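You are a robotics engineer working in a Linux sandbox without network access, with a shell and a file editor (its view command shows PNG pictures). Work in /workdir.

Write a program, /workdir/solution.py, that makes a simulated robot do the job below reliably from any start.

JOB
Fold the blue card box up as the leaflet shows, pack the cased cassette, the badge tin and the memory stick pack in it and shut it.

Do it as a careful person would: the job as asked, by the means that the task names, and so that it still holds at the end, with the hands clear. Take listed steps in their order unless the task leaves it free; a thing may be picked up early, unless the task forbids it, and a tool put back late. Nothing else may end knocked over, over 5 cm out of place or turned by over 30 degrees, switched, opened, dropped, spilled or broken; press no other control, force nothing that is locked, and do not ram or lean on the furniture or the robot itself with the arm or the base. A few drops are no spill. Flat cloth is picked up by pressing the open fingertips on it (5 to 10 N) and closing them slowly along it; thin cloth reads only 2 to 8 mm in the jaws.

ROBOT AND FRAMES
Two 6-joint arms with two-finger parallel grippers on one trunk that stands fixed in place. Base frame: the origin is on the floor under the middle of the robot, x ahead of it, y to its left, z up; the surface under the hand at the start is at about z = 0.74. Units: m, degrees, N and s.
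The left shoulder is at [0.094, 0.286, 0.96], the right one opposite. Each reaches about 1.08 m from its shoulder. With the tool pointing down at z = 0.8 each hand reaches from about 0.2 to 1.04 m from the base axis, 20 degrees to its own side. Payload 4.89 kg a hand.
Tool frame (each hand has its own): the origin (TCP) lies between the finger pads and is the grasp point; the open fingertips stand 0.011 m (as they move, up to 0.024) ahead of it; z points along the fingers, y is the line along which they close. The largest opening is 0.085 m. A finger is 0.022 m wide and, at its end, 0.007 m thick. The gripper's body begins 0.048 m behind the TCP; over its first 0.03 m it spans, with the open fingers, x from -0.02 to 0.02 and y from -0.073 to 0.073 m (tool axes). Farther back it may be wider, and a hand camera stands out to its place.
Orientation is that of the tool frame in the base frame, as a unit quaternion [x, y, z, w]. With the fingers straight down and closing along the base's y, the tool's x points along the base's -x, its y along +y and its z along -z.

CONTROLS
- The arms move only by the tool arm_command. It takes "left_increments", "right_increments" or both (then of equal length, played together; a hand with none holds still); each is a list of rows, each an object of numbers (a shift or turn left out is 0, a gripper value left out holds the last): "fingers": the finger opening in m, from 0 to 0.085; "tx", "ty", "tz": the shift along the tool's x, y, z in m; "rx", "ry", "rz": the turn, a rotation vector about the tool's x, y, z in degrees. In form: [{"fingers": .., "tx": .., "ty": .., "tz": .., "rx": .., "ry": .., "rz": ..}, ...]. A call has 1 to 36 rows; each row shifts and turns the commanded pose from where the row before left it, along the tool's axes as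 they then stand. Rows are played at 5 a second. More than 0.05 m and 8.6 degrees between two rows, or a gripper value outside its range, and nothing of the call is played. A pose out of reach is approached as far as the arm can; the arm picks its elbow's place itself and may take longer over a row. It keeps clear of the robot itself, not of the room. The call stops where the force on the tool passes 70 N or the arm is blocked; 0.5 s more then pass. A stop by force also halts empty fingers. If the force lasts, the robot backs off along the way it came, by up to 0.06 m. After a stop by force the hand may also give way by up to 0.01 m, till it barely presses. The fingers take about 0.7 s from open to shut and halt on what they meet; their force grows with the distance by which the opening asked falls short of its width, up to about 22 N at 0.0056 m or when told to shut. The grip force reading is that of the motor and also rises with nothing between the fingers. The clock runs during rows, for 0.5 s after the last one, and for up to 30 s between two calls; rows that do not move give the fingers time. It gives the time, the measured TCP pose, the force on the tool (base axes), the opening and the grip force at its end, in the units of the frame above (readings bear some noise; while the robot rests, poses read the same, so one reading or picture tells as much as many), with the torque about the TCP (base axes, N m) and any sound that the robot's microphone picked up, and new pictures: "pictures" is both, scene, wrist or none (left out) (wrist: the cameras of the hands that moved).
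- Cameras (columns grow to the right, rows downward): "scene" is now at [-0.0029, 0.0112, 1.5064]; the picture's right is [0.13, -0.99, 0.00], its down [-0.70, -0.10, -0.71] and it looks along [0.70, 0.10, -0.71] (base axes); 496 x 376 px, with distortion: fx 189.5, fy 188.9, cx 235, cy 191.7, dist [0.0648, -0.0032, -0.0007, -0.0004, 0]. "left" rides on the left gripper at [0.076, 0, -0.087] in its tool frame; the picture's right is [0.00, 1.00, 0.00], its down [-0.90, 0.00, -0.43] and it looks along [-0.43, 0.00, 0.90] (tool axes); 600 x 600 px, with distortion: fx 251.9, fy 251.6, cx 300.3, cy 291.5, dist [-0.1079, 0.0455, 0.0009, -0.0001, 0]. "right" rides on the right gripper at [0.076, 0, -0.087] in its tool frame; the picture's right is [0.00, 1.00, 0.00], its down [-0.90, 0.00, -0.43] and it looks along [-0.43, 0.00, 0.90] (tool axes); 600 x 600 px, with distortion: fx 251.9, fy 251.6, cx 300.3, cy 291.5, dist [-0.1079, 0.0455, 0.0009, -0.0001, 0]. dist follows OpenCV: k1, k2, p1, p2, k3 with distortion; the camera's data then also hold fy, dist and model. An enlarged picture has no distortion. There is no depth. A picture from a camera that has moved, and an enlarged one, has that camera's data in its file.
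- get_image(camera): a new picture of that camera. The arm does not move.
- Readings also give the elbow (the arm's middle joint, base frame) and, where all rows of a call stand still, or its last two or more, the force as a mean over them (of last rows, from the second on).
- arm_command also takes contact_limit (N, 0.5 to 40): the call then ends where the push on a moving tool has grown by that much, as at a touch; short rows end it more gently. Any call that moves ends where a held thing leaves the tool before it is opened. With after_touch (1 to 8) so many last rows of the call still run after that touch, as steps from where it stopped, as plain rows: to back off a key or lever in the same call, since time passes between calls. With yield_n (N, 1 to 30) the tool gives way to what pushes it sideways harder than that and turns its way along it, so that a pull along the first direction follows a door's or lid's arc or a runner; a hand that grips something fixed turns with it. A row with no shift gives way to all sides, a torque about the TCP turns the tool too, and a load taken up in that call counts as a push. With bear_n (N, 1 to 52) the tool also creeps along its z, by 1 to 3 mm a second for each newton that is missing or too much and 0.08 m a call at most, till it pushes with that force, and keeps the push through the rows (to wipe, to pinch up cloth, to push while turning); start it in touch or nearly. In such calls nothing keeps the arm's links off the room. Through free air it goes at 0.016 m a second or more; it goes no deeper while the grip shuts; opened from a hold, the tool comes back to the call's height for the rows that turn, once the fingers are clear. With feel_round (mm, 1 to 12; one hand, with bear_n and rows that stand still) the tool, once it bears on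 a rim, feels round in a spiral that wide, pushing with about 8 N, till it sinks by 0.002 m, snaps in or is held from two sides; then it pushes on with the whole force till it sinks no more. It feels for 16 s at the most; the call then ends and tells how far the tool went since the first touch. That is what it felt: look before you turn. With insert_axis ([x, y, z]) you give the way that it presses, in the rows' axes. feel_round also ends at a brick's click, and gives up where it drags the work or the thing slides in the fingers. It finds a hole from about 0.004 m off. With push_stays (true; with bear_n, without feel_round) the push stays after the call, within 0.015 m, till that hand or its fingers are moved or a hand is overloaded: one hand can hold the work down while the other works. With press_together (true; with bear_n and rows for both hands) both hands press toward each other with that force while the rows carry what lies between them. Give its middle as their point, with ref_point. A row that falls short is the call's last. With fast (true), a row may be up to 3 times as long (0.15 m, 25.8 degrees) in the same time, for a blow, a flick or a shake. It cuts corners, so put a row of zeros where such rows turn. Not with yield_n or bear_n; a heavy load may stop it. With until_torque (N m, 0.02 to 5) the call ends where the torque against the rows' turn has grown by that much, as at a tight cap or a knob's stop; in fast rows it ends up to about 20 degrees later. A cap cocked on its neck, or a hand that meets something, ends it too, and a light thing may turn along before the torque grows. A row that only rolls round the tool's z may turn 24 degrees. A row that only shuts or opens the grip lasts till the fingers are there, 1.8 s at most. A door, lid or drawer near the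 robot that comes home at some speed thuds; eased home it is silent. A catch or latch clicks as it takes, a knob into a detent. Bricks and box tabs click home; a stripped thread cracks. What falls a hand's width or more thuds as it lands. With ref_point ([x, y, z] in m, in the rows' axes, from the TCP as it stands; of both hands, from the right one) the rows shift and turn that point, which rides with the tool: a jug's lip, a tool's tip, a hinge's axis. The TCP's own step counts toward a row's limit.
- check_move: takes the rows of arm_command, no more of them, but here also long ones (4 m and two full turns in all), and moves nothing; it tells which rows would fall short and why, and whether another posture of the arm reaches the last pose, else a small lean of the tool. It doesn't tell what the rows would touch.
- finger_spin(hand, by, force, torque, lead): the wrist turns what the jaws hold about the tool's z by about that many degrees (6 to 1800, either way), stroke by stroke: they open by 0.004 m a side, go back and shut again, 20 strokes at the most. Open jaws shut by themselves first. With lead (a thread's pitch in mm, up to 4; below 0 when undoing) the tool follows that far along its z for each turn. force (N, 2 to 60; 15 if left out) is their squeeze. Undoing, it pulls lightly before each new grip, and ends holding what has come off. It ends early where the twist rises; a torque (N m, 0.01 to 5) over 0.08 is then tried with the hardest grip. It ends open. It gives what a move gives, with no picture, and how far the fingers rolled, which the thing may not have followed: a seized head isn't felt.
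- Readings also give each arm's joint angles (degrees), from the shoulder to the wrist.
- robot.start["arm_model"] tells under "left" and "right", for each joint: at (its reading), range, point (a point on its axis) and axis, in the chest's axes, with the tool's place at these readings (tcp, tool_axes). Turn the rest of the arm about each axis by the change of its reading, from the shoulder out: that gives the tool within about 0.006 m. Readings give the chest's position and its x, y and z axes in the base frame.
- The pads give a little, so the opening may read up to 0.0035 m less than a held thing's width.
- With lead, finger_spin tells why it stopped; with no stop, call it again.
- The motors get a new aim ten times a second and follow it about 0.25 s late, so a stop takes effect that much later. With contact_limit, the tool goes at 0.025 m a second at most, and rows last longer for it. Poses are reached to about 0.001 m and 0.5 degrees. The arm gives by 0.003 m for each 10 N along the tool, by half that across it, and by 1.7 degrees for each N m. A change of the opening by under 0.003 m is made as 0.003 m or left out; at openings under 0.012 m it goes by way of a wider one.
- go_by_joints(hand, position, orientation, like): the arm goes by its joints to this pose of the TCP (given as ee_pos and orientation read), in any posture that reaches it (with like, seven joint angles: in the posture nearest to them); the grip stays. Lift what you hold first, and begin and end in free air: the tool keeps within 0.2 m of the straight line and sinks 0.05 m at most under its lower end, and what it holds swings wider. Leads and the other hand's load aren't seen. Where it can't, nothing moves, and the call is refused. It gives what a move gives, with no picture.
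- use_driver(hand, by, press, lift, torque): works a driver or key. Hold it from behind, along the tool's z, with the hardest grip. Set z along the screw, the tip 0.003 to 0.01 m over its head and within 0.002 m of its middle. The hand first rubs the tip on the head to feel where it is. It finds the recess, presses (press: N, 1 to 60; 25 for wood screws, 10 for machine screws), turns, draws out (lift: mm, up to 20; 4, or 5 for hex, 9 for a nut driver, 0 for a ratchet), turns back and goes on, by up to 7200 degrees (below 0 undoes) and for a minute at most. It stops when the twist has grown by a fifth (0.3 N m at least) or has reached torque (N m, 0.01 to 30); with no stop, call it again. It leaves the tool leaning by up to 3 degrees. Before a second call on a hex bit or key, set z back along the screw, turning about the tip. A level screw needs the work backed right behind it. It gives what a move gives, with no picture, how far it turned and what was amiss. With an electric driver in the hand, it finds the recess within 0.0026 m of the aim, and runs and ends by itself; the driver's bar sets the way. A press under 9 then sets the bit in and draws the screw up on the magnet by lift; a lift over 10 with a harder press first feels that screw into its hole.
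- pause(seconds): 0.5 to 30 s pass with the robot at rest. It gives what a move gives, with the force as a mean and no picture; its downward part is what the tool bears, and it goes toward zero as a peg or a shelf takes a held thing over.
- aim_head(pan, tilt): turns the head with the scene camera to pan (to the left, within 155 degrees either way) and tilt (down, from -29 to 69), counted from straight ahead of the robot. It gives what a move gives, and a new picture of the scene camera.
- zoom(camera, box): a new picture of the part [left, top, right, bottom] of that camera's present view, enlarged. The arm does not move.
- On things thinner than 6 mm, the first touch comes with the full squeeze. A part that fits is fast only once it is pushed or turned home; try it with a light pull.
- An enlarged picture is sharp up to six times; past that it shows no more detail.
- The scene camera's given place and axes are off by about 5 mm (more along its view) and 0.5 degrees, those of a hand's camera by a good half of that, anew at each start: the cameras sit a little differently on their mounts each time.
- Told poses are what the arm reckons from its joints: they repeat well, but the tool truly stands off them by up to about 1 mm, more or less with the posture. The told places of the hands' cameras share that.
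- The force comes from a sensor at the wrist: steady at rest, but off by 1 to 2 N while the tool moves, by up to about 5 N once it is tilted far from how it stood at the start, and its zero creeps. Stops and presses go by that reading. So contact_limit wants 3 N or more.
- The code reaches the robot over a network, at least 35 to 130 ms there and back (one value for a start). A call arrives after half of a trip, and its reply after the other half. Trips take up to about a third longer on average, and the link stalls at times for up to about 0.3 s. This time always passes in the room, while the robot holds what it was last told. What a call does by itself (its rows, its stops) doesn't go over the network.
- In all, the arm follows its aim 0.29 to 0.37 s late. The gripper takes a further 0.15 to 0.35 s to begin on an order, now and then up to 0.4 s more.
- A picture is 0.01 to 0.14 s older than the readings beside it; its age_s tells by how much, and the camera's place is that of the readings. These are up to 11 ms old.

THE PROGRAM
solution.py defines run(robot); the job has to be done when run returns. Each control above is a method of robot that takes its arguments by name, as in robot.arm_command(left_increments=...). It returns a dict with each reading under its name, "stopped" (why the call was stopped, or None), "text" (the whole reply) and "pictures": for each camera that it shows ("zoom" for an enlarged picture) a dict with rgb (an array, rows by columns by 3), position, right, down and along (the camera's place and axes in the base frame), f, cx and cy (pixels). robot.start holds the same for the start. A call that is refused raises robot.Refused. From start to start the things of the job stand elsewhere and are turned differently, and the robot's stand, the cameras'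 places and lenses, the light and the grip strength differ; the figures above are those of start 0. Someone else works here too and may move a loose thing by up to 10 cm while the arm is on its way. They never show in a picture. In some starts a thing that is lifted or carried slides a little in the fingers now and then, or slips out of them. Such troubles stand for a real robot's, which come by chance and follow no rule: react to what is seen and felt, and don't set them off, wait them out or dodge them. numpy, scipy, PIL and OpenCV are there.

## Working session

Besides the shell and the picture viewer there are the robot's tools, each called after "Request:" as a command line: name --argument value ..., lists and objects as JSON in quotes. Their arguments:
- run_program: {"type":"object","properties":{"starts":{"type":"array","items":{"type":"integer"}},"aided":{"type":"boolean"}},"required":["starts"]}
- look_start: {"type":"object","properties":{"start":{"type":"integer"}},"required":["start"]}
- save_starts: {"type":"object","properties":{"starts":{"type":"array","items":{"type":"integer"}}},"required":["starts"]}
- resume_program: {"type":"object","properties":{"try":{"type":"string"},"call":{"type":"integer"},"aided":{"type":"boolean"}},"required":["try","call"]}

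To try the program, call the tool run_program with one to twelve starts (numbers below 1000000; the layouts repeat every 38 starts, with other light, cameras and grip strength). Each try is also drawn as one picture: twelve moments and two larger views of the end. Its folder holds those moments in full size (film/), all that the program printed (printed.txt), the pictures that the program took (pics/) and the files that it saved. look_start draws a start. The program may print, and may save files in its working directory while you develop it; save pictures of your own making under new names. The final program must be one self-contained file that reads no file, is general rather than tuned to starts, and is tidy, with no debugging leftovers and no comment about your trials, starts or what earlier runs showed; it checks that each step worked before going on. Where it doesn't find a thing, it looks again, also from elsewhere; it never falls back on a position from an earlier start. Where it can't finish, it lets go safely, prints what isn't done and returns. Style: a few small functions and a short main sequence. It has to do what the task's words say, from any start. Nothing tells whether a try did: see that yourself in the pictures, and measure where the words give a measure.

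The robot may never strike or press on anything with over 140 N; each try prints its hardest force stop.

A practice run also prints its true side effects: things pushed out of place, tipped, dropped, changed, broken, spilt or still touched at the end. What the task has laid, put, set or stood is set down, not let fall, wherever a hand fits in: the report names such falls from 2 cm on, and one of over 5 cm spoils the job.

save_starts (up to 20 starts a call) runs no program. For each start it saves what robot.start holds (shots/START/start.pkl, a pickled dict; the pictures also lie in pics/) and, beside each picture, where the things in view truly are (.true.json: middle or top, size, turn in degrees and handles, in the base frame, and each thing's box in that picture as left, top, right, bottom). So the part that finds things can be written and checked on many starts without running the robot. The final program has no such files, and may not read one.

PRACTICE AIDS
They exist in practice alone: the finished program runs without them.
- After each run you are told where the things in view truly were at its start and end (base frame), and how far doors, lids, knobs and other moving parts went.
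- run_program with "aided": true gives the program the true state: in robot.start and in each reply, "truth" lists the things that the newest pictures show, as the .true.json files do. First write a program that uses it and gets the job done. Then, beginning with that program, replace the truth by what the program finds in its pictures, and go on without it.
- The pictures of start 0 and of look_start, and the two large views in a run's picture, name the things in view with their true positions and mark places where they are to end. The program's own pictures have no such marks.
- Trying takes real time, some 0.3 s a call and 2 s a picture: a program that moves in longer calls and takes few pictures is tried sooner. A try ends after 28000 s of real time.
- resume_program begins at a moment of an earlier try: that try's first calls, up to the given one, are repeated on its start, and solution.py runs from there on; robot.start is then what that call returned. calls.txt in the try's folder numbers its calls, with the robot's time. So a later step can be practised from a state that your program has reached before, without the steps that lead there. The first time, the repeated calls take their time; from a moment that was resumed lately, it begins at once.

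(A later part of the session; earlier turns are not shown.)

```bash
cd /workdir; ls; ls src dev runs | head -120; wc -l src/*.py; cat dev/mk.py; cat dev/hooks.py; cat dev/lg.sh
```

```text
__pycache__
dev
pics
runs
shots
solution.py
src
start0
summ.py
dev:
e1.py
e10.py
e11.py
e12.py
e13.py
e14.py
e15.py
e16.py
e17.py
e18.py
e19.py
e2.py
e3.py
e4.py
e5.py
e6.py
e7.py
e8.py
e9.py
f1.py
f2.py
f3.py
f4.py
f5.py
hooks.py
ik.py
lay.py
lg.sh
lg2.sh
lib0.py
mk.py
mk.sh
mont.py
t1.py
t2.py
t3.py
t4.py
vis0.py
x1.py
x2.py

runs:
002_start0
003_start0
004_start0
005_start17
006_start17
007_start17
008_start17
009_start17
010_start17
011_start17
012_start17
013_start17
014_start17
015_start17
016_start17
017_start17
018_start17
019_start17
020_start17
021_start17
022_start17
023_start17
024_start17
025_start17
026_start17
027_start17
028_start17
029_start17
030_start17
031_start17
032_start17
033_start17
034_start1
034_start13
034_start18
035_start17
036_start13

src:
a_core.py
b_model.py
c_vision.py
d_bench.py
e_things.py
f_start.py
g_fold.py
  214 src/a_core.py
   96 src/b_model.py
  217 src/c_vision.py
  179 src/d_bench.py
   70 src/e_things.py
   94 src/f_start.py
  131 src/g_fold.py
 1001 total
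import sys,glob,pickle,base64
# mk.py step1,step2,... [runno]   (with runno: resume before step1)
ALL='survey make_room bring_blank fold_sides fold_ears crease_inner_wall fold_front fold_back fold_lid_flaps pack_things shut_lid'.split()
a=sys.argv[1]
if ':' in a:
    i,j=a.split(':'); todo=ALL[ALL.index(i) if i else 0:ALL.index(j)+1 if j else None]
    if j and j!=ALL[-1]: nxt=ALL[ALL.index(j)+1]; todo=todo+[nxt+'?']
else: todo=a.split(',')
src=''.join(open(f).read() for f in sorted(glob.glob('/workdir/src/[a-y]_*.py')))
n,st=0,''
if len(sys.argv)>2:
    r,_,s=sys.argv[2].partition('_'); d=glob.glob('/workdir/runs/%03d_start%s'%(int(r),s or '*'))[0]
    n,S=pickle.load(open(d+'/state_%s.pkl'%(sys.argv[3] if len(sys.argv)>3 else todo[0]),'rb')); st=base64.b64encode(pickle.dumps(S)).decode(); print('resume',d.split('/')[-1],'call',n)
extra=''
if todo[-1].endswith('?'):
    todo[-1]=todo[-1][:-1]; extra='\ndef %s(b): pass\n'%todo[-1]
import os
ex=open('/workdir/dev/exp.py').read() if os.environ.get('EXP') else ''
open('/workdir/solution.py','w').write(src+'\nCALL0=%d\nSTATE=%r\nTODO=%r\n'%(n,st,todo)+open('/workdir/dev/hooks.py').read()+ex+extra)

# ---- dev only
import sys, pickle, base64, time, functools
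np.set_printoptions(precision=1, suppress=True, linewidth=200)
SHORT=lambda n:''.join(w[0] for w in n.split()) if ' ' in n else n
class Spy:
    def __init__(s,robot): s.r=robot; s.start=robot.start; s.Refused=robot.Refused; s.n=CALL0; s.T={}; s.t=0
    def __getattr__(s,k):
        def call(**kw):
            r=getattr(s.r,k)(**kw); s.n+=1; s.t=r.get('time_s',s.t)
            if 'truth' in r and r.get('pictures'): s.T={t['name']:t for t in r['truth']}
            if r.get('stopped') and 'as much as was asked' not in r['stopped']: log('  STOP',r['stopped'][:90])
            for l in r['text'].split('\n'):
                if l.startswith('heard'): log('  ',l)
                elif k=='arm_command' and not r.get('stopped') and l.strip() and not l.startswith(('left_','right_','time_s','chest','head pan','stops so','left joints','right joints','stopped','truth')): log('  NOTE',l[:200])
            return r
        return call
LOG=open('log.txt','w'); FULL=open('full.txt','w'); G={}
def log(*a):
    for f in (LOG,FULL): print(G['spy'].n if G else '',*a,file=f,flush=True)
def state(tag=''):
    b=G['bench']; f=lambda v:','.join('%.0f'%x for x in v); F=b.frame
    return tag+' '+' '.join('%s[%s]F[%s]w%.0f'%(NAME[h][0].upper(),f(F.local(b.arms.fingertip(h))),f(b.arms.force(h)@F.axes),b.arms.opening(h)) for h in NAME)
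def truth_line(b):
    T=G['spy'].T; t=T.get('blue card box'); x=b.box
    s='%.1f,%.1f,%.1f'%(x['x'],x['y'],x['yaw'])
    if t: s+=' T(%d,%d,%d,%d)'%(round(t['centre'][0]*1000),round(t['centre'][1]*1000),t['yaw'],t['tilt'])
    for n in PANELS:
        u=T.get('blue card box '+n.replace('wing','lid wing').replace('flap','lid flap')); tv=u['now'] if u else None
        if n in G.get('cr',()) or (tv is not None and abs(tv-x[n])>4): s+=' %s=%.0f'%(SHORT(n),x[n])+('/%.0f'%tv if tv is not None else '')
    return s
def peek(tag):
    b=G['bench']; b.close_up(panel_corners(b.box),50); T=G['spy'].T; t=T.get('blue card box')
    log(state(tag),'|',t and '%d,%d,%d,%d'%(round(t['centre'][0]*1000),round(t['centre'][1]*1000),t['yaw'],t['tilt']),*['%s=%.0f'%(SHORT(n[14:]),u['now']) for n,u in sorted(T.items()) if n.startswith('blue card box ') and 'now' in u and (not G.get('show') or SHORT(n[14:]) in G['show'])])
def wrap(owner,name,after):
    fn=owner[name] if isinstance(owner,dict) else getattr(owner,name)
    @functools.wraps(fn)
    def w(*a,**k):
        r=fn(*a,**k); after(r,*a,**k); return r
    owner.__setitem__(name,w) if isinstance(owner,dict) else setattr(owner,name,w)
def _ag(r,*a,**k): G['ag']=r
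wrap(globals(),'agreement',_ag)
def _m(r,b,cr,*a): G['cr']=cr; log('look' if r else 'LOOK FAILED','%.2f'%(G['ag'][0]/max(G['ag'][1],1)),truth_line(b))
wrap(Bench,'measure',_m)
wrap(Bench,'calibrate',lambda r,b:log('calibrated',truth_line(b),b.mounts['scene'],b.mounts['left'],'z %.1f'%b.box['z']))
wrap(Bench,'find_edge',lambda r,b:log('edge',b.edge))
def _s(r,b,name,place,*a):
    t=G['spy'].T.get(name); log('above',name[:5],r and '%.2f %s %s %.0f'%(r.score,r.size,r.place[:2],r.yaw),'T',t and (np.array(t['centre'])*1000,t['yaw'],t['tilt']),'' if r else place)
wrap(Bench,'seen_from_above',_s)
wrap(Arms,'move',lambda r,a,*x,**k:print(G['spy'].n,state(sys._getframe(2).f_code.co_name+':%d'%sys._getframe(2).f_lineno),r or '',file=FULL,flush=True))
wrap(globals(),'pick_up',lambda r,b,t,*a:log('pick',r,'w%.1f'%b.arms.opening(LEFT)))
def run(robot):
    import traceback
    G['spy']=spy=Spy(robot); G['bench']=b=Bench(spy)
    steps=[globals()[n] for n in TODO]
    if STATE:
        S=pickle.loads(base64.b64decode(STATE)); pic=S.pop('pic'); b.arms.aim=S.pop('aim'); b.arms.aim={h:Pose(*p) for h,p in b.arms.aim.items()}; b.__dict__.update(S); b.scene=View({**pic,'rgb':np.zeros((376,496,3),np.uint8)},'scene',b.mounts)
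    for st in steps:
        log('==',st.__name__,'t=%.0f'%spy.t)
        if b.scene: pickle.dump((spy.n,{**{k:v for k,v in b.__dict__.items() if k not in('robot','arms','scene')},'pic':{k:v for k,v in b.scene.picture.items() if k!='rgb'},'aim':{h:tuple(p) for h,p in b.arms.aim.items()}}),open('state_%s.pkl'%st.__name__,'wb'))
        try: st(b)
        except Exception as e:
            log('FAILED',traceback.format_exc()[-700:]); print('FAILED in',st.__name__,repr(e)); return
    log('done t=%.0f'%spy.t)
def stop(b): pass
#!/bin/bash
# lg.sh [run_start] [file]
if [ -z "$1" ] || [ "$1" = last ]; then n=$(ls /workdir/runs | tail -1 | cut -c1-3); ds=$(ls -d /workdir/runs/${n}_*); else ds=$(ls -d /workdir/runs/$(printf %03d ${1%%_*})_start$( [[ $1 == *_* ]] && echo ${1##*_} || echo '*')); fi
for d in $ds; do echo "### $(basename $d)"; cat $d/${2:-log}.txt; done
```

View /workdir/runs/036_start13/film.png

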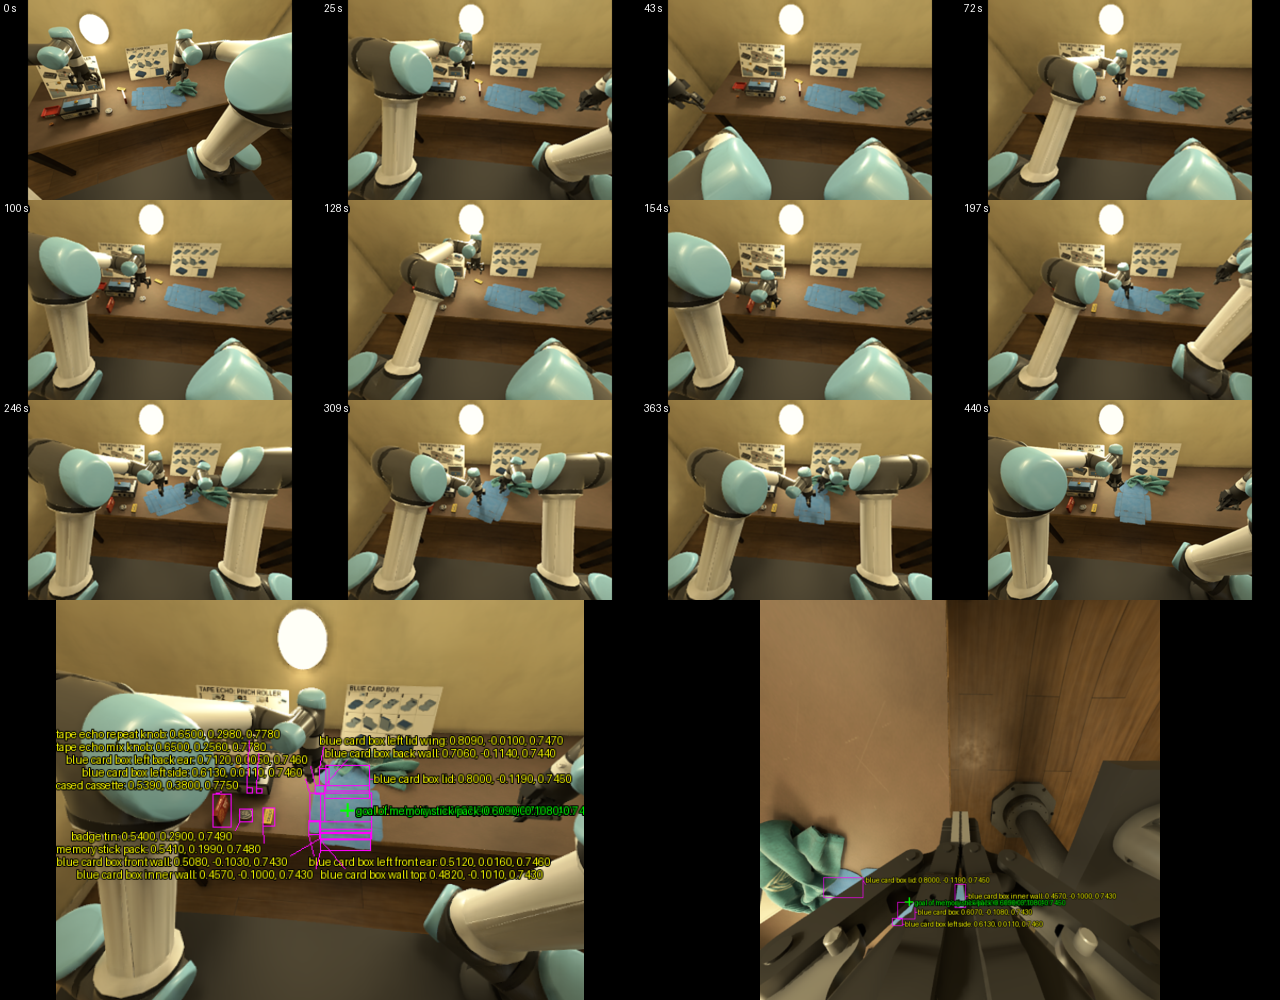

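```bash
cd /workdir; cat src/a_core.py src/b_model.py
```

```text
"""Fold the blue card box, pack the cassette, the badge tin and the memory stick pack, and shut it.

Lengths are in mm and angles in degrees. The box's frame has its origin on the table under the
middle of the base, with u to the right and v toward the lid. Card springs back, so every crease
is bent past its goal, held there, and then measured with the scene camera.
"""
import re
from collections import namedtuple

import cv2
import numpy as np
from scipy.optimize import least_squares
from scipy.spatial.transform import Rotation

X, Y, Z = np.eye(3)
LEFT, RIGHT = -1, 1
NAME = {LEFT: 'left', RIGHT: 'right'}
CARD = 3.0                       # thickness of the card
WIDE = 85                        # the jaws' largest opening
FINGER = 10.3                    # half the width of a finger
STIFFNESS = 3.3                  # N for each mm that a pressing hand is overdriven, at the most

Pose = namedtuple('Pose', 'position rotation opening', defaults=(None, None, None))


class Trouble(Exception):
    """A step cannot be finished."""


# ------------------------------------------------------------------ geometry

def cos(angle):
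    return np.cos(np.radians(angle))


def sin(angle):
    return np.sin(np.radians(angle))


def unit(vector):
    return vector / np.linalg.norm(vector, axis=-1, keepdims=True)


def turn(axis, angle):
    return Rotation.from_rotvec(np.multiply(axis, angle), degrees=True).as_matrix()


def nearest(angle, reference, period=360):
    return reference + (angle - reference + period / 2) % period - period / 2


def attitude(spin=0, lean=0, toward=0):
    """Fingers down, the hand's back leaning toward an azimuth (0: +u, 90: +v).

    At spin 0 the jaws close along u and the camera is on the -v side; at +90 it is on the +u side.
    """
    return turn(turn(Z, toward) @ Y, lean) @ turn(Z, spin + 90) @ np.diag([-1.0, 1, -1])


def finger_reach(opening):
    """How far the fingertips stand ahead of the tool point at this opening."""
    return np.sqrt(57.15 ** 2 - (opening / 2 - 5.5) ** 2) - 32.6


class Frame:
    """A level frame on the table."""

    def __init__(self, origin, yaw):
        self.origin, self.yaw, self.axes = np.array(origin, float), yaw, turn(Z, yaw)

    def point(self, u, v, z=0):
        return self.origin + self.axes @ [u, v, z]

    def local(self, point):
        return (point - self.origin) @ self.axes

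    def tip(self, u, v, z, held, opening=0, shaped=None):
        """The pose that puts the fingertips (as they stand at the opening `shaped`) at u, v, z."""
        rotation = self.axes @ held
        reach = finger_reach(opening if shaped is None else shaped)
        return Pose(self.point(u, v, z) - rotation[:, 2] * reach, rotation, opening)


def raised(pose, height):
    return pose._replace(position=pose.position + Z * height)


def abreast(pose, start, end):
    """The pose on the line from start to end that is nearest to this one."""
    way = end.position - start.position
    share = (pose.position - start.position) @ way / (way @ way + 1e-9)
    swing = Rotation.from_matrix(end.rotation @ start.rotation.T).as_rotvec(degrees=True)
    return Pose(start.position + share * way, turn(swing, np.clip(share, -1, 1)) @ start.rotation)


# ------------------------------------------------------------------ arms

class Arms:
    """Drives the hands through absolute poses and keeps the robot's last reply."""

    def __init__(self, robot):
        self.robot, self.reply, self.heard = robot, robot.start, ''
        self.take_stock()

    def take_stock(self):
        self.aim = {hand: self.pose(hand) for hand in NAME}

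    def pose(self, hand):
        return Pose(1000 * np.array(self.reply[NAME[hand] + '_ee_pos']),
                    Rotation.from_quat(self.reply[NAME[hand] + '_orientation']).as_matrix())

    def force(self, hand):
        return np.array(self.reply[NAME[hand] + '_wrist_force'])

    def opening(self, hand):
        return 1000 * self.reply[NAME[hand] + '_width']

    def fingertip(self, hand):
        position, rotation, _ = self.pose(hand)
        return position + rotation[:, 2] * finger_reach(self.opening(hand))

    def wait(self, seconds):
        self.reply = self.robot.pause(seconds=seconds)

    def grip(self, hand, opening):
        self.move({hand: [Pose(opening=opening)] * 3})

    def push(self, hand, pose, way, force):
        """From the free pose where the hand is, on to `pose` and along `way` until it pushes with this force."""
        zero, depth = self.force(hand), 0
        for _ in range(6):
            missing = force + (self.force(hand) - zero) @ way
            if missing < 0.07 * force:
                break
            depth = min(depth + missing / STIFFNESS, 26)
            self.move({hand: pose._replace(position=pose.position + way * depth)}, step=3)
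        return missing < 0.3 * force

    def press(self, hand, pose, force):
        """Come down on what lies under `pose` and bear on it."""
        self.move({hand: raised(pose, 9)})
        if not self.push(hand, pose, -Z, force):
            raise Trouble('nothing was felt under the %s hand' % NAME[hand])

    def lift(self, hand, height, step=15):
        """Raise the fingertips to a height in the base frame."""
        rise = height - self.aim[hand].position[2] - self.aim[hand].rotation[2, 2] * finger_reach(self.opening(hand))
        if rise > 1:
            self.move({hand: raised(self.aim[hand], rise)._replace(opening=None)}, step=step)

    def rows(self, paths, step, twist):
        """Split the hands' waypoints into rows of equal number that are short enough."""
        rows, at = {hand: [] for hand in paths}, dict(self.aim)
        for i in range(max(map(len, paths.values()))):
            legs = {}
            for hand, path in paths.items():
                goal = path[i] if i < len(path) else Pose()
                shift = 0 * Z if goal.position is None else goal.position - at[hand].position
                swing = 0 * Z if goal.rotation is None else Rotation.from_matrix(
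                    goal.rotation @ at[hand].rotation.T).as_rotvec(degrees=True)
                legs[hand] = shift, swing, goal.opening
            count = int(np.ceil(max(max(np.linalg.norm(shift) / step, np.linalg.norm(swing) / twist, 0.5)
                                    for shift, swing, _ in legs.values()) - 1e-6))
            for hand, (shift, swing, opening) in legs.items():
                rows[hand] += [Pose(at[hand].position + shift * k, turn(swing, k) @ at[hand].rotation, opening)
                               for k in np.arange(1, count + 1) / count]
                at[hand] = rows[hand][-1]
        return rows

    def increments(self, hand, poses):
        result, at = [], self.aim[hand]
        for pose in poses:
            shift = (pose.position - at.position) @ at.rotation / 1000
            swing = Rotation.from_matrix(at.rotation.T @ pose.rotation).as_rotvec(degrees=True)
            result.append(dict(zip(('tx', 'ty', 'tz', 'rx', 'ry', 'rz'), map(float, [*shift, *swing]))))
            if pose.opening is not None:
                result[-1]['fingers'] = float(np.clip(pose.opening, 0, WIDE)) / 1000
            at = pose
        return result

    def move(self, paths, step=40, twist=8, limit=None, carrying=False):
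        """Move through the waypoints. Gives 'touch' at the force limit, 'lost' if the load goes, else None."""
        paths = {hand: [path] if isinstance(path, Pose) else list(path) for hand, path in paths.items()}
        rows, restarts = self.rows(paths, step, twist), 0
        options = {'contact_limit': limit} if limit else {}
        while any(rows.values()):
            now = {hand: poses[:36] for hand, poses in rows.items()}
            self.reply = self.robot.arm_command(pictures='none', **options, **{
                NAME[hand] + '_increments': self.increments(hand, poses) for hand, poses in now.items()})
            self.heard += ''.join(line for line in self.reply['text'].splitlines() if line.startswith('heard'))
            stop, aim = self.reply['stopped'], self.aim
            if not stop:
                for hand, poses in now.items():
                    aim[hand], rows[hand] = poses[-1], rows[hand][36:]
                    if (NAME[hand] + ' hand out of reach' in self.reply['text']
                            and np.linalg.norm(self.pose(hand).position - poses[-1].position) > 4):
                        aim[hand] = self.pose(hand)
                continue
            done = int(re.search(r'row (\d+)|$', stop)[1] or 1) - 1
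            self.take_stock()
            if "row's line" in stop:
                for hand, poses in now.items():
                    self.aim[hand] = abreast(self.aim[hand], ([aim[hand]] + poses)[done], poses[done])
                return 'touch'
            if 'held thing left' not in stop:
                raise Trouble('an arm was stopped: ' + stop)
            if carrying:
                return 'lost'
            # Card that slides out from between open jaws also ends a call: go on from there.
            restarts += 1
            if restarts > 40:
                raise Trouble('an arm keeps being stopped: ' + stop)
            rows = self.rows({hand: rows[hand][done:] if hand in rows else [aim[hand]] for hand in NAME}, 40, 8)
        return None


# ------------------------------------------------------------------ the blank, as the leaflet draws it

def both_ways(half):
    """A panel that is symmetric about v, from its right half; its first edge is its hinge."""
    return [(-half[0][0], half[0][1])] + half + [(-u, v) for u, v in half[:0:-1]]


def blank_panels():
    """For each panel its parent and its flat outline, which begins with the hinge."""
    panels = {
        'base': (None, both_ways([(96.5, -76.5), (96.5, 76.5)])),
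        'front wall': ('base', both_ways([(98.7, -76.5), (98.7, -122)])),
        'wall top': ('front wall', both_ways([(94.5, -122), (94.5, -128.3)])),
        'inner wall': ('wall top', both_ways([(94.5, -128.3), (91.5, -172.5)])),
        'back wall': ('base', both_ways([(97.5, 76.5), (97.5, 122.3)])),
        'lid': ('back wall', both_ways([(93.3, 122.3), (93.3, 265.5)])),
        'flap': ('lid', both_ways([(87.7, 265.5), (77, 303.3)]))}
    for s, name in NAME.items():
        for part, parent, outline in (
                ('side', 'base', [(96.5, -73.5), (96.5, 73.5), (142, 73.5), (142, -73.5)]),
                ('front ear', name + ' side',
                 [(100.5, -73.5), (140.7, -73.5), (140.7, -112), (130.5, -132.5), (100.5, -132.5)]),
                ('back ear', name + ' side',
                 [(100.5, 73.5), (140.7, 73.5), (140.7, 105), (130.5, 125.5), (100.5, 125.5)]),
                ('wing', 'lid', [(93.3, 128), (93.3, 259), (130.3, 245), (130.3, 169), (125, 158),
                                 (117, 144), (108, 135), (100, 130)])):
            panels[f'{name} {part}'] = parent, [(s * u, v) for u, v in outline]
    return {name: (parent, np.array([(u, v, CARD / 2) for u, v in outline]))
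            for name, (parent, outline) in panels.items()}


def outward(outline):
    """The outward normals of a convex outline's edges."""
    normals = unit(np.cross(np.roll(outline, -1, 0) - outline, Z))
    return normals * np.sign(normals[0] @ (outline[0] - outline.mean(0)))


def within(name, points):
    return (points @ NORMALS[name].T < (PANELS[name][1] * NORMALS[name]).sum(1)).all(1)


def border_samples():
    """Points along every panel's border: panel, place, outward normal, and whether it is a cut edge."""
    samples = [(name, a + (b - a) * t, normal) for name, (_, outline) in PANELS.items()
               for a, b, normal in zip(outline, np.roll(outline, -1, 0), NORMALS[name])
               for t in np.linspace(0, 1, int(np.linalg.norm(b - a) / 5) + 2)[1:-1]]
    names, points, normals = map(np.array, zip(*samples))
    cut = ~np.any([within(name, points + normals) for name in PANELS], 0)
    return names, points + 0.7 * normals * ~cut[:, None], normals, cut


PANELS = blank_panels()
NORMALS = {name: outward(outline) for name, (_, outline) in PANELS.items()}
OWNER, BORDER, BORDER_NORMAL, IS_CUT = border_samples()
MIDDLE = 65                      # v of the flat blank's middle
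RIM = 47.5                       # height of the folded walls


def placements(box):
    """Each panel's rotation and shift, for a box given by x, y, z, yaw and its crease angles.

    'base' is the tray's tilt about the back crease; like 'back wall' it counts from the table.
    """
    def hinged(parent, pivot, rotation):
        return parent[0] @ rotation, parent[1] + parent[0] @ (pivot - rotation @ pivot)

    level = turn(Z, box['yaw']), np.array([box['x'], box['y'], box['z']])
    placed = {'base': hinged(level, PANELS['back wall'][1][0], turn(X, -box['base']))}
    for name, (parent, outline) in PANELS.items():
        if parent:
            placed[name] = hinged(level if name == 'back wall' else placed[parent], outline[0],
                                  turn(np.cross(Z, NORMALS[name][0]), box[name]))
    return placed


def carried_by(name):
    """A panel and those that swing with it."""
    return [name] + [other for child, (parent, _) in PANELS.items()
                     if parent == name and child != 'back wall' for other in carried_by(child)]


def panel_corners(box):
    return [PANELS[name][1] @ rotation.T + shift for name, (rotation, shift) in placements(box).items()]


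def first_hit(placed, eye, points):
    """How far before each point the line of sight from the eye meets card (-inf: nowhere)."""
    before = np.full(len(points), -np.inf)
    for name, (rotation, shift) in placed.items():
        start, rays = (eye - shift) @ rotation, unit(points - eye) @ rotation
        length = (CARD / 2 + np.sign(start[2] - CARD / 2) * CARD / 2 - start[2]) / (rays[:, 2] + 1e-12)
        hit = within(name, start + rays * length[:, None])
        before[hit] = np.maximum(before, np.linalg.norm(points - eye, axis=1) - length)[hit]
    return before
```

```bash
cd /workdir; cat src/c_vision.py src/d_bench.py
```

```text
# ------------------------------------------------------------------ pictures

class View:
    """A picture, its camera, and the correction for the way that camera sits on its mount."""

    def __init__(self, picture, camera, mounts):
        self.picture, self.camera, self.mounts = picture, camera, mounts
        self.rgb = cv2.GaussianBlur(picture['rgb'].astype(np.float32), (0, 0), 0.7)
        self.axes = np.array([picture['right'], picture['down'], picture['along']])
        self.eye = 1000 * np.array(picture['position']) + mounts[camera][:3] @ self.axes
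        red, green, blue = np.moveaxis(self.rgb + 6, -1, 0)
        self.tint = np.dstack([np.log(red / green), np.log(blue / green)])

    def project(self, points, mount=None):
        mount = self.mounts[self.camera] if mount is None else mount
        picture = self.picture
        seen = ((points - 1000 * np.array(picture['position'])) @ self.axes.T - mount[:3]) @ turn(mount[3:], 0.1)
        x, y = np.moveaxis(seen[..., :2] / np.maximum(seen[..., 2:], 1), -1, 0)
        if picture.get('dist') is not None:
            k1, k2, p1, p2, k3 = picture['dist']
            r = x * x + y * y
            gain = 1 + r * (k1 + r * (k2 + r * k3))
            x, y = (x * gain + 2 * p1 * x * y + p2 * (r + 2 * x * x),
                    y * gain + 2 * p2 * x * y + p1 * (r + 2 * y * y))
        return np.stack([picture['f'] * x + picture['cx'], picture.get('fy', picture['f']) * y + picture['cy']], -1)

    def top_view(self, image, xs, ys, z):
        """An image of this view, resampled on a level grid (rows: x, columns: y)."""
        return sample(image, self.project(np.stack(np.broadcast_arrays(xs[:, None], ys, z), -1)))

    def blue(self):
        red, blue = np.moveaxis(self.tint, -1, 0)
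        return ramp(blue - red, 0.0, 0.2) * ramp(blue, -0.17, -0.07)

    def off_table(self, table_tint):
        """How much redder and how much bluer each pixel is than the table around it."""
        def blur(image):
            small = cv2.resize(image, None, fx=0.2, fy=0.2, interpolation=cv2.INTER_AREA)
            return cv2.resize(cv2.GaussianBlur(small, (0, 0), 5), image.shape[1::-1]).reshape(image.shape)

        for _ in range(2):
            table = np.float32(np.linalg.norm(self.tint - table_tint, axis=2) < 0.13)[..., None]
            table_tint = (blur(self.tint * table) + 1e-3 * table_tint) / (blur(table) + 1e-3)
        return np.moveaxis(self.tint - table_tint, -1, 0)


def sample(image, pixels):
    pixels = np.clip(pixels, -10, 5000).astype(np.float32)
    return cv2.remap(image.astype(np.float32), pixels[..., 0], pixels[..., 1], cv2.INTER_LINEAR)


def ramp(value, low, high):
    return np.clip((value - low) / (high - low), 0, 1)


def match(view, evidence, solids, around, reach, yaws, cell):
    """Slide the silhouette of convex solids over the table; gives the best score, place and yaw.

    `evidence` has two layers: what should fill the silhouette, and what should not lie round it.
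    """
    def shadow(solid):
        rays = around + solid - view.eye
        return ((view.eye + rays * ((around[2] - view.eye[2]) / rays[:, 2:]) - around) / cell)[:, 1::-1]

    shadows = {yaw: [shadow(solid @ turn(Z, yaw).T) for solid in solids] for yaw in yaws}
    border, span = int(np.ceil(8 / cell)), int(reach / cell)
    half = int(max(np.abs(points).max() for parts in shadows.values() for points in parts)) + border + 2
    steps = cell * np.arange(-half - span, half + span + 1)
    top = view.top_view(evidence, around[0] + steps, around[1] + steps, around[2])
    best = -np.inf, around, 0
    for yaw, parts in shadows.items():
        stamp = np.zeros((2 * half + 1, 2 * half + 1), np.uint8)
        for points in parts:
            cv2.fillConvexPoly(stamp, cv2.convexHull(np.int32(16 * (points + half))), 1, shift=4)
        ring = cv2.dilate(stamp, cv2.getStructuringElement(cv2.MORPH_ELLIPSE, (2 * border + 1,) * 2)) - stamp
        kernel = np.dstack([stamp / stamp.sum(), -(ring / ring.sum())]).astype(np.float32)
        scores = cv2.matchTemplate(top, kernel, cv2.TM_CCORR)
        _, score, _, (column, row) = cv2.minMaxLoc(scores)
        if score > best[0]:
            best = score, around + cell * np.array([row - span, column - span, 0]), yaw
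    return best


def border_points(placed, chosen, faces):
    """Where the chosen border samples lie, on the inner (+1) or the outer (-1) face of the card."""
    points = BORDER[chosen] + faces[:, None] * Z * CARD / 2
    for name, (rotation, shift) in placed.items():
        own = OWNER[chosen] == name
        points[own] = points[own] @ rotation.T + shift
    return points


def find_edges(view, box, reach):
    """Pair the model's visible blue borders with borders in the picture, up to `reach` pixels off.

    Gives the samples' indices, their faces, their normals in the picture, the pixels found and
    how far off these are (inf: none found).
    """
    placed = placements(box)
    rotations = np.array([placed[name][0] for name in OWNER])
    out, up = np.einsum('nij,nj->ni', rotations, BORDER_NORMAL), rotations[:, :, 2]
    sight = unit(view.eye - border_points(placed, slice(None), np.zeros(len(OWNER))))
    facing = (sight * up).sum(1)
    points = border_points(placed, slice(None), np.sign(facing))
    pixels = view.project(points)
    along = unit(view.project(points + np.cross(out, up)) - pixels)
    normals = along[:, ::-1] * [1, -1]
    normals *= np.sign(((view.project(points + out) - pixels) * normals).sum(1))[:, None]
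    shows_cut = IS_CUT & ((sight * out).sum(1) > 0.45)
    chosen = np.flatnonzero(
        (np.abs(facing) > 0.12) & (first_hit(placed, view.eye, points - out) < 2)
        & (shows_cut & (first_hit(placed, view.eye, points + 1.5 * out) < 1)
           | np.isinf(first_hit(placed, view.eye, points + 3.5 * out)))
        & (np.abs(pixels / view.rgb.shape[1::-1] - 0.5) < 0.49).all(1))
    if not len(chosen):
        return chosen, facing[chosen], normals[chosen], pixels[chosen], facing[chosen]
    pixels, normals, along = pixels[chosen], normals[chosen], along[chosen]
    offsets = np.arange(-reach - 1.5, reach + 1.6, 0.25)
    line = pixels[:, None] + offsets[:, None] * normals[:, None]
    layers = np.dstack([view.rgb[..., 2] - view.rgb[..., 0], view.blue()])
    profile = np.mean([sample(layers, line + k * along[:, None]) for k in (-2, -1, 0, 1, 2)], 0)
    drop = (profile[:, 3:-9, 0] - profile[:, 9:-3, 0]) * (profile[:, :-12, 1] > 0.5) * (profile[:, 12:, 1] < 0.6)
    best = np.argmax(drop / (1 + (offsets[6:-6] / (2 * reach)) ** 2), 1)
    off = offsets[6:-6][best]
    found = (drop.max(1) > 6) & (np.abs(off) < reach)
    return chosen, np.sign(facing[chosen]), normals, pixels + off[:, None] * normals, np.where(found, off, np.inf)


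def agreement(view, box, panels=PANELS):
    """Of these panels' borders that should show: how many do, and how many there are."""
    chosen, _, _, _, off = find_edges(view, box, 3)
    off = off[np.isin(OWNER[chosen], list(panels))]
    return np.exp(-(off / 1.5) ** 2).sum(), len(off)


def best_angle(view, box, name):
    """The angle of a crease at which the panels that it carries agree best with the picture."""
    def score(angle):
        shown, due = agreement(view, {**box, name: angle}, carried_by(name))
        return shown / (due + 10) - abs(angle - box[name]) / 1000

    return max(np.arange(-15.0, 126, 1.5), key=score)


def fit(views, box, spread, reaches=(8, 4, 3, 3)):
    """Refine the box's values (and cameras' mounts) named in `spread`, which tells how far off each may be."""
    values = {**box, **views[0].mounts}
    prior = np.hstack([values[key] for key in spread])
    scale = np.hstack([np.broadcast_to(spread[key], np.shape(values[key])) for key in spread])
    ends = np.cumsum([np.size(values[key]) for key in spread])

    def unpack(vector):
        return {**values, **{key: part if len(part) > 1 else part[0]
                             for key, part in zip(spread, np.split(vector, ends))}}

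    def misfit(vector):
        trial = unpack(vector)
        placed = placements(trial)
        return np.hstack([((view.project(border_points(placed, chosen, faces), trial[view.camera]) - pixels)
                           * normals).sum(1) for view, (chosen, faces, normals, pixels) in zip(views, pairs)]
                         + [(vector - prior) / scale])

    vector = prior
    for reach in reaches:
        pairs = [[part[np.isfinite(edges[-1])] for part in edges[:-1]]
                 for edges in (find_edges(view, values, reach) for view in views)]
        vector = least_squares(misfit, vector, loss='cauchy', f_scale=reach / 4, x_scale=scale, max_nfev=8).x
        values = unpack(vector)
        views[0].mounts.update({camera: values[camera] for camera in views[0].mounts})
    return {key: values[key] for key in box}


# The things to pack, each with the ways it may lie: length, width (between the jaws) and height.
CASSETTE, TIN, PACK = 'cased cassette', 'badge tin', 'memory stick pack'
STANCES = {CASSETTE: [(109, 17, 70), (109, 70, 17)], TIN: [(51, 51, 18)], PACK: [(78, 34, 17), (78, 17, 34)]}
Thing = namedtuple('Thing', 'score name size place yaw')


def thing_evidence(view, name, table_tint):
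    """Where a thing's colours show: the cassette red, or white in glare; the tin grey; the pack yellow."""
    redder, bluer = view.off_table(table_tint)
    other = 1 - ramp(np.minimum(-redder - 0.3, bluer + 1), 0.1, 0.2)
    foreign = ramp(np.hypot(redder, bluer), 0.08, 0.16) * other
    pale = ramp(bluer, 0.06, 0.14) * other
    if name == CASSETTE:
        own = np.maximum(ramp(redder, 0.1, 0.2), pale * ramp(view.rgb[..., 0], 130, 170))
    elif name == TIN:
        own = pale * ramp(-redder, 0.04, 0.1)
    else:
        own = np.maximum(ramp(-redder, 0.04, 0.1) * ramp(-0.5 * redder - bluer, 0, 0.06),
                         ramp(-redder - bluer, 0.15, 0.3)) * other
    return np.dstack([own, np.maximum(1.2 * own, 0.6 * foreign)])


def thing_solid(name, size):
    """What shows in a thing's colours: only the top of the tin, whose side mirrors the table."""
    length, width, height = size
    if name == TIN:
        return np.array([(length / 2 * cos(a), width / 2 * sin(a), height) for a in range(0, 360, 15)])
    return np.array([(u * length / 2, v * width / 2, z) for u in (-1, 1) for v in (-1, 1)
                     for z in (0, height)])


def find_thing(view, name, table_tint, places, reach, fine):
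    """The best match of a thing near each of these places, the best of them first."""
    evidence, found = thing_evidence(view, name, table_tint), []
    for size in STANCES[name]:
        solids = [thing_solid(name, size)]
        for place in places:
            score, place, yaw = match(view, evidence, solids, place, reach, [0] if name == TIN else range(0, 180, 10), 3)
            for span in (6, 2, 1) if fine else ():
                yaws = [0] if name == TIN else yaw + np.arange(-span, span + 1)
                score, place, yaw = match(view, evidence, solids, place, 6 + span, yaws, 0.75)
            found.append(Thing(score, name, size, place, nearest(yaw, -10, 180)))
    return sorted(found, key=lambda thing: -thing.score)


# ------------------------------------------------------------------ what is known, and looking

PLACE = {'x': 10, 'y': 10, 'yaw': 5}
HOVER = 140                      # fingertips' height for moving about and looking down


class Bench:
    """The robot, and what it has found out about the table, the box and the things to pack."""

    def __init__(self, robot):
        self.robot, self.arms = robot, Arms(robot)
        self.mounts = {'scene': np.zeros(6), 'left': np.zeros(6)}
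        self.box = {'x': 650.0, 'y': -50.0, 'z': 740.0, 'yaw': -90.0, **dict.fromkeys(PANELS, 0.0)}
        self.scene = self.table_tint = self.edge = self.right_limit = None
        self.last_seen = {}

    @property
    def frame(self):
        return Frame([self.box['x'], self.box['y'], self.box['z']], self.box['yaw'])

    def spot(self, x, y):
        return np.array([x, y, self.box['z']])

    def square(self, x, y):
        """The frame of a box that stands at x, y, square to the table with its lid away from the robot."""
        return Frame(self.spot(x, y), -90)

    def aim_head(self, pan, tilt):
        self.scene = View(self.robot.aim_head(pan=pan, tilt=tilt)['pictures']['scene'], 'scene', self.mounts)

    def close_up(self, points, margin):
        """An enlarged picture of the scene camera that holds these points."""
        size = np.array(self.scene.rgb.shape[1::-1])
        pixels = self.scene.project(np.vstack([np.vstack(points) + margin * way for way in (X, -X, Y, -Y)]))
        span = size * np.clip((np.ptp(pixels, axis=0) / size).max(), 0.125, 1)
        corner = np.clip((pixels.min(0) + pixels.max(0) - span) / 2, 0, size - span)
        reply = self.robot.zoom(camera='scene', box=[int(round(c)) for c in (*corner, *(corner + span))])
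        return View(reply['pictures']['zoom'], 'scene', self.mounts)

    def overview(self):
        return self.close_up([self.spot(self.edge or 450, -450), self.spot(self.edge or 450, 650),
                              self.spot(1000, 0)], 30)

    def hand_view(self):
        return View(self.robot.get_image(camera='left')['pictures']['left'], 'left', self.mounts)

    def rise(self):
        for hand in NAME:
            self.arms.lift(hand, self.box['z'] + HOVER - 20, 25)

    def stand_off(self):
        """Both hands back and to the sides, so that the whole table shows."""
        self.rise()
        self.arms.move({hand: self.square(300, 0).tip(500 * hand, 0, 300, attitude(0), WIDE) for hand in NAME})
        self.arms.take_stock()

    def step_aside(self):
        """Both hands up and either side of the box."""
        self.rise()
        ys = np.vstack(panel_corners(self.box))[:, 1]
        self.arms.move({hand: self.square(max(self.box['x'], 520), y).tip(130 * hand, 0, 170, attitude(90 * hand))
                        for hand, y in ((LEFT, ys.max()), (RIGHT, ys.min()))})
        self.arms.take_stock()

    def search_box(self, reach, yaws):
        """Find the box anew by its blue silhouette."""
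        view = self.overview()
        solids = panel_corners({**self.box, 'x': 0, 'y': 0, 'z': 0, 'yaw': 0})
        place = self.frame.origin
        for span in (reach, 30):
            _, place, yaw = match(view, np.dstack([view.blue()] * 2), solids, place, span, yaws, 4)
        self.box.update(x=place[0], y=place[1], yaw=nearest(float(yaw), -150))

    def measure(self, creases, reaches):
        view = self.close_up(panel_corners(self.box), 25)
        box = fit([view], self.box, PLACE, reaches)
        for name in creases:
            box[name] = best_angle(view, box, name)
        box = fit([view], box, {**PLACE, **dict.fromkeys(creases, 5)}, (4, 3, 3))
        shown, due = agreement(view, box)
        if shown > 0.45 * due:
            self.box = box
        return shown > 0.45 * due

    def look(self, *creases):
        """Measure where the box is, and these creases. If it does not show there, look for it again."""
        self.step_aside()
        if self.measure(creases, (12, 6, 4)):
            return
        for pan, tilt in ((5, 50), (-8, 44), (5, 50)):
            self.stand_off()
            self.aim_head(pan, tilt)
            self.search_box(350, range(0, 360, 3))
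            if self.measure(creases, (16, 10, 6, 4)):
                return
        raise Trouble('the box is not to be seen in the shape that it should have')

    def calibrate(self):
        """Tie the cameras to the arms: the hand looks at the flat blank from three sides."""
        for _ in range(3):
            self.look()
            self.arms.move({RIGHT: self.square(450, -550).tip(0, 0, 200, attitude(90))})
            views, before = [self.close_up(panel_corners(self.box), 25)], dict(self.mounts)
            for spin in (-90, 0, 90):
                self.arms.move({LEFT: self.square(self.box['x'], self.box['y']).tip(0, 0, 130, attitude(spin), WIDE)})
                views.append(self.hand_view())
            self.arms.move({LEFT: self.square(self.box['x'], self.box['y']).tip(-150, 0, 150, attitude(0))})
            box = fit(views, self.box, {**PLACE, 'scene': 5, 'left': 3}, (16, 10, 6, 4, 3, 3))
            if all(shown > 0.45 * due for shown, due in (agreement(view, box) for view in views)):
                self.box = box
                return
            self.mounts.update(before)
        raise Trouble('the cameras do not agree on where the blank lies')

    def find_edge(self):
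        """The table's front edge: the upper of the two steps in colour that its face makes."""
        view = self.close_up([self.spot(x, self.box['y'] + y) for x in (350, 620) for y in (-330, 330)], 0)
        xs, ys = np.arange(350.0, 620), self.box['y'] + np.arange(-330.0, 330, 3)
        top = np.log(view.top_view(view.rgb, xs, ys, self.box['z']) + 6)
        steps = np.linalg.norm(np.median(top[4:] - top[:-4], 1), axis=1)
        peaks = [i for i in range(3, len(steps) - 3) if steps[i] == steps[i - 3:i + 4].max() > 0.4 * steps.max()]
        if steps.max() < 0.15 or not peaks:
            raise Trouble("the table's edge is not to be seen")
        self.edge = xs[max(i for i in peaks if i < steps.argmax() + 25) + 2]

    def clutter(self):
        """Points of the table, 5 mm apart, where something other than the blank shows."""
        view = self.overview()
        xs, ys = self.edge + np.arange(10.0, 440, 5), np.arange(-600.0, 750, 5)
        if self.table_tint is None:
            tints = view.top_view(view.tint, xs, ys[60:200], self.box['z']).reshape(-1, 2)
            self.table_tint = np.median(tints[tints[:, 0] > tints[:, 1] + 0.3], 0)
        foreign = (np.hypot(*view.off_table(self.table_tint)) > 0.14) & (cv2.dilate(view.blue(), np.ones((5, 5))) < 0.9)
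        taken = cv2.morphologyEx(np.uint8(view.top_view(foreign, xs, ys, self.box['z']) > 0.5),
                                 cv2.MORPH_OPEN, np.ones((3, 3)))
        rows, columns = np.nonzero(taken)
        return np.column_stack([xs[rows], ys[columns]])

    def hover(self, place, height=HOVER):
        """The left hand over a place, or as near to that as it reaches, with its camera looking at it."""
        place = place - unit(place - shoulder(place)) * max(0, np.linalg.norm(place - shoulder(place)) - 850)
        self.arms.lift(LEFT, self.box['z'] + height - 20, 25)
        self.arms.move({LEFT: Frame(place, -90).tip(0, 0, height, attitude(0), WIDE)})

    def seen_from_above(self, name, place, reach=30):
        self.hover(place)
        thing = find_thing(self.hand_view(), name, self.table_tint, [place], reach, True)[0]
        if thing.score < 0.55:
            return None
        self.last_seen[name] = thing.place
        return thing

    def locate(self, name):
        """Find a thing with the scene camera and confirm it with the hand's; the hand stays above it."""
        expected = self.last_seen.get(name, self.frame.origin)
        tiles = [self.spot(self.edge + x, y) for x in (60, 210, 360) for y in range(-300, 700, 150)]
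        for _ in range(2):
            self.stand_off()
            found = find_thing(self.overview(), name, self.table_tint, tiles, 85, False)
            found.sort(key=lambda thing: np.linalg.norm(thing.place - expected) / 2500 - thing.score)
            tried = []
            for guess in found:
                if len(tried) < 3 and guess.score > 0.2 and all(np.linalg.norm(guess.place - p) > 40 for p in tried):
                    tried.append(guess.place)
                    thing = self.seen_from_above(name, guess.place) or self.seen_from_above(name, guess.place, 110)
                    if thing:
                        return thing
        for place in sorted(tiles, key=lambda place: np.linalg.norm(place - expected))[:12]:
            thing = self.seen_from_above(name, place, 85)
            if thing:
                return thing
        raise Trouble('the %s is not to be seen' % name)


def shoulder(place):
    """Where the left arm's first axis passes the height of a place."""
    return np.array([60, 420, place[2]])
```

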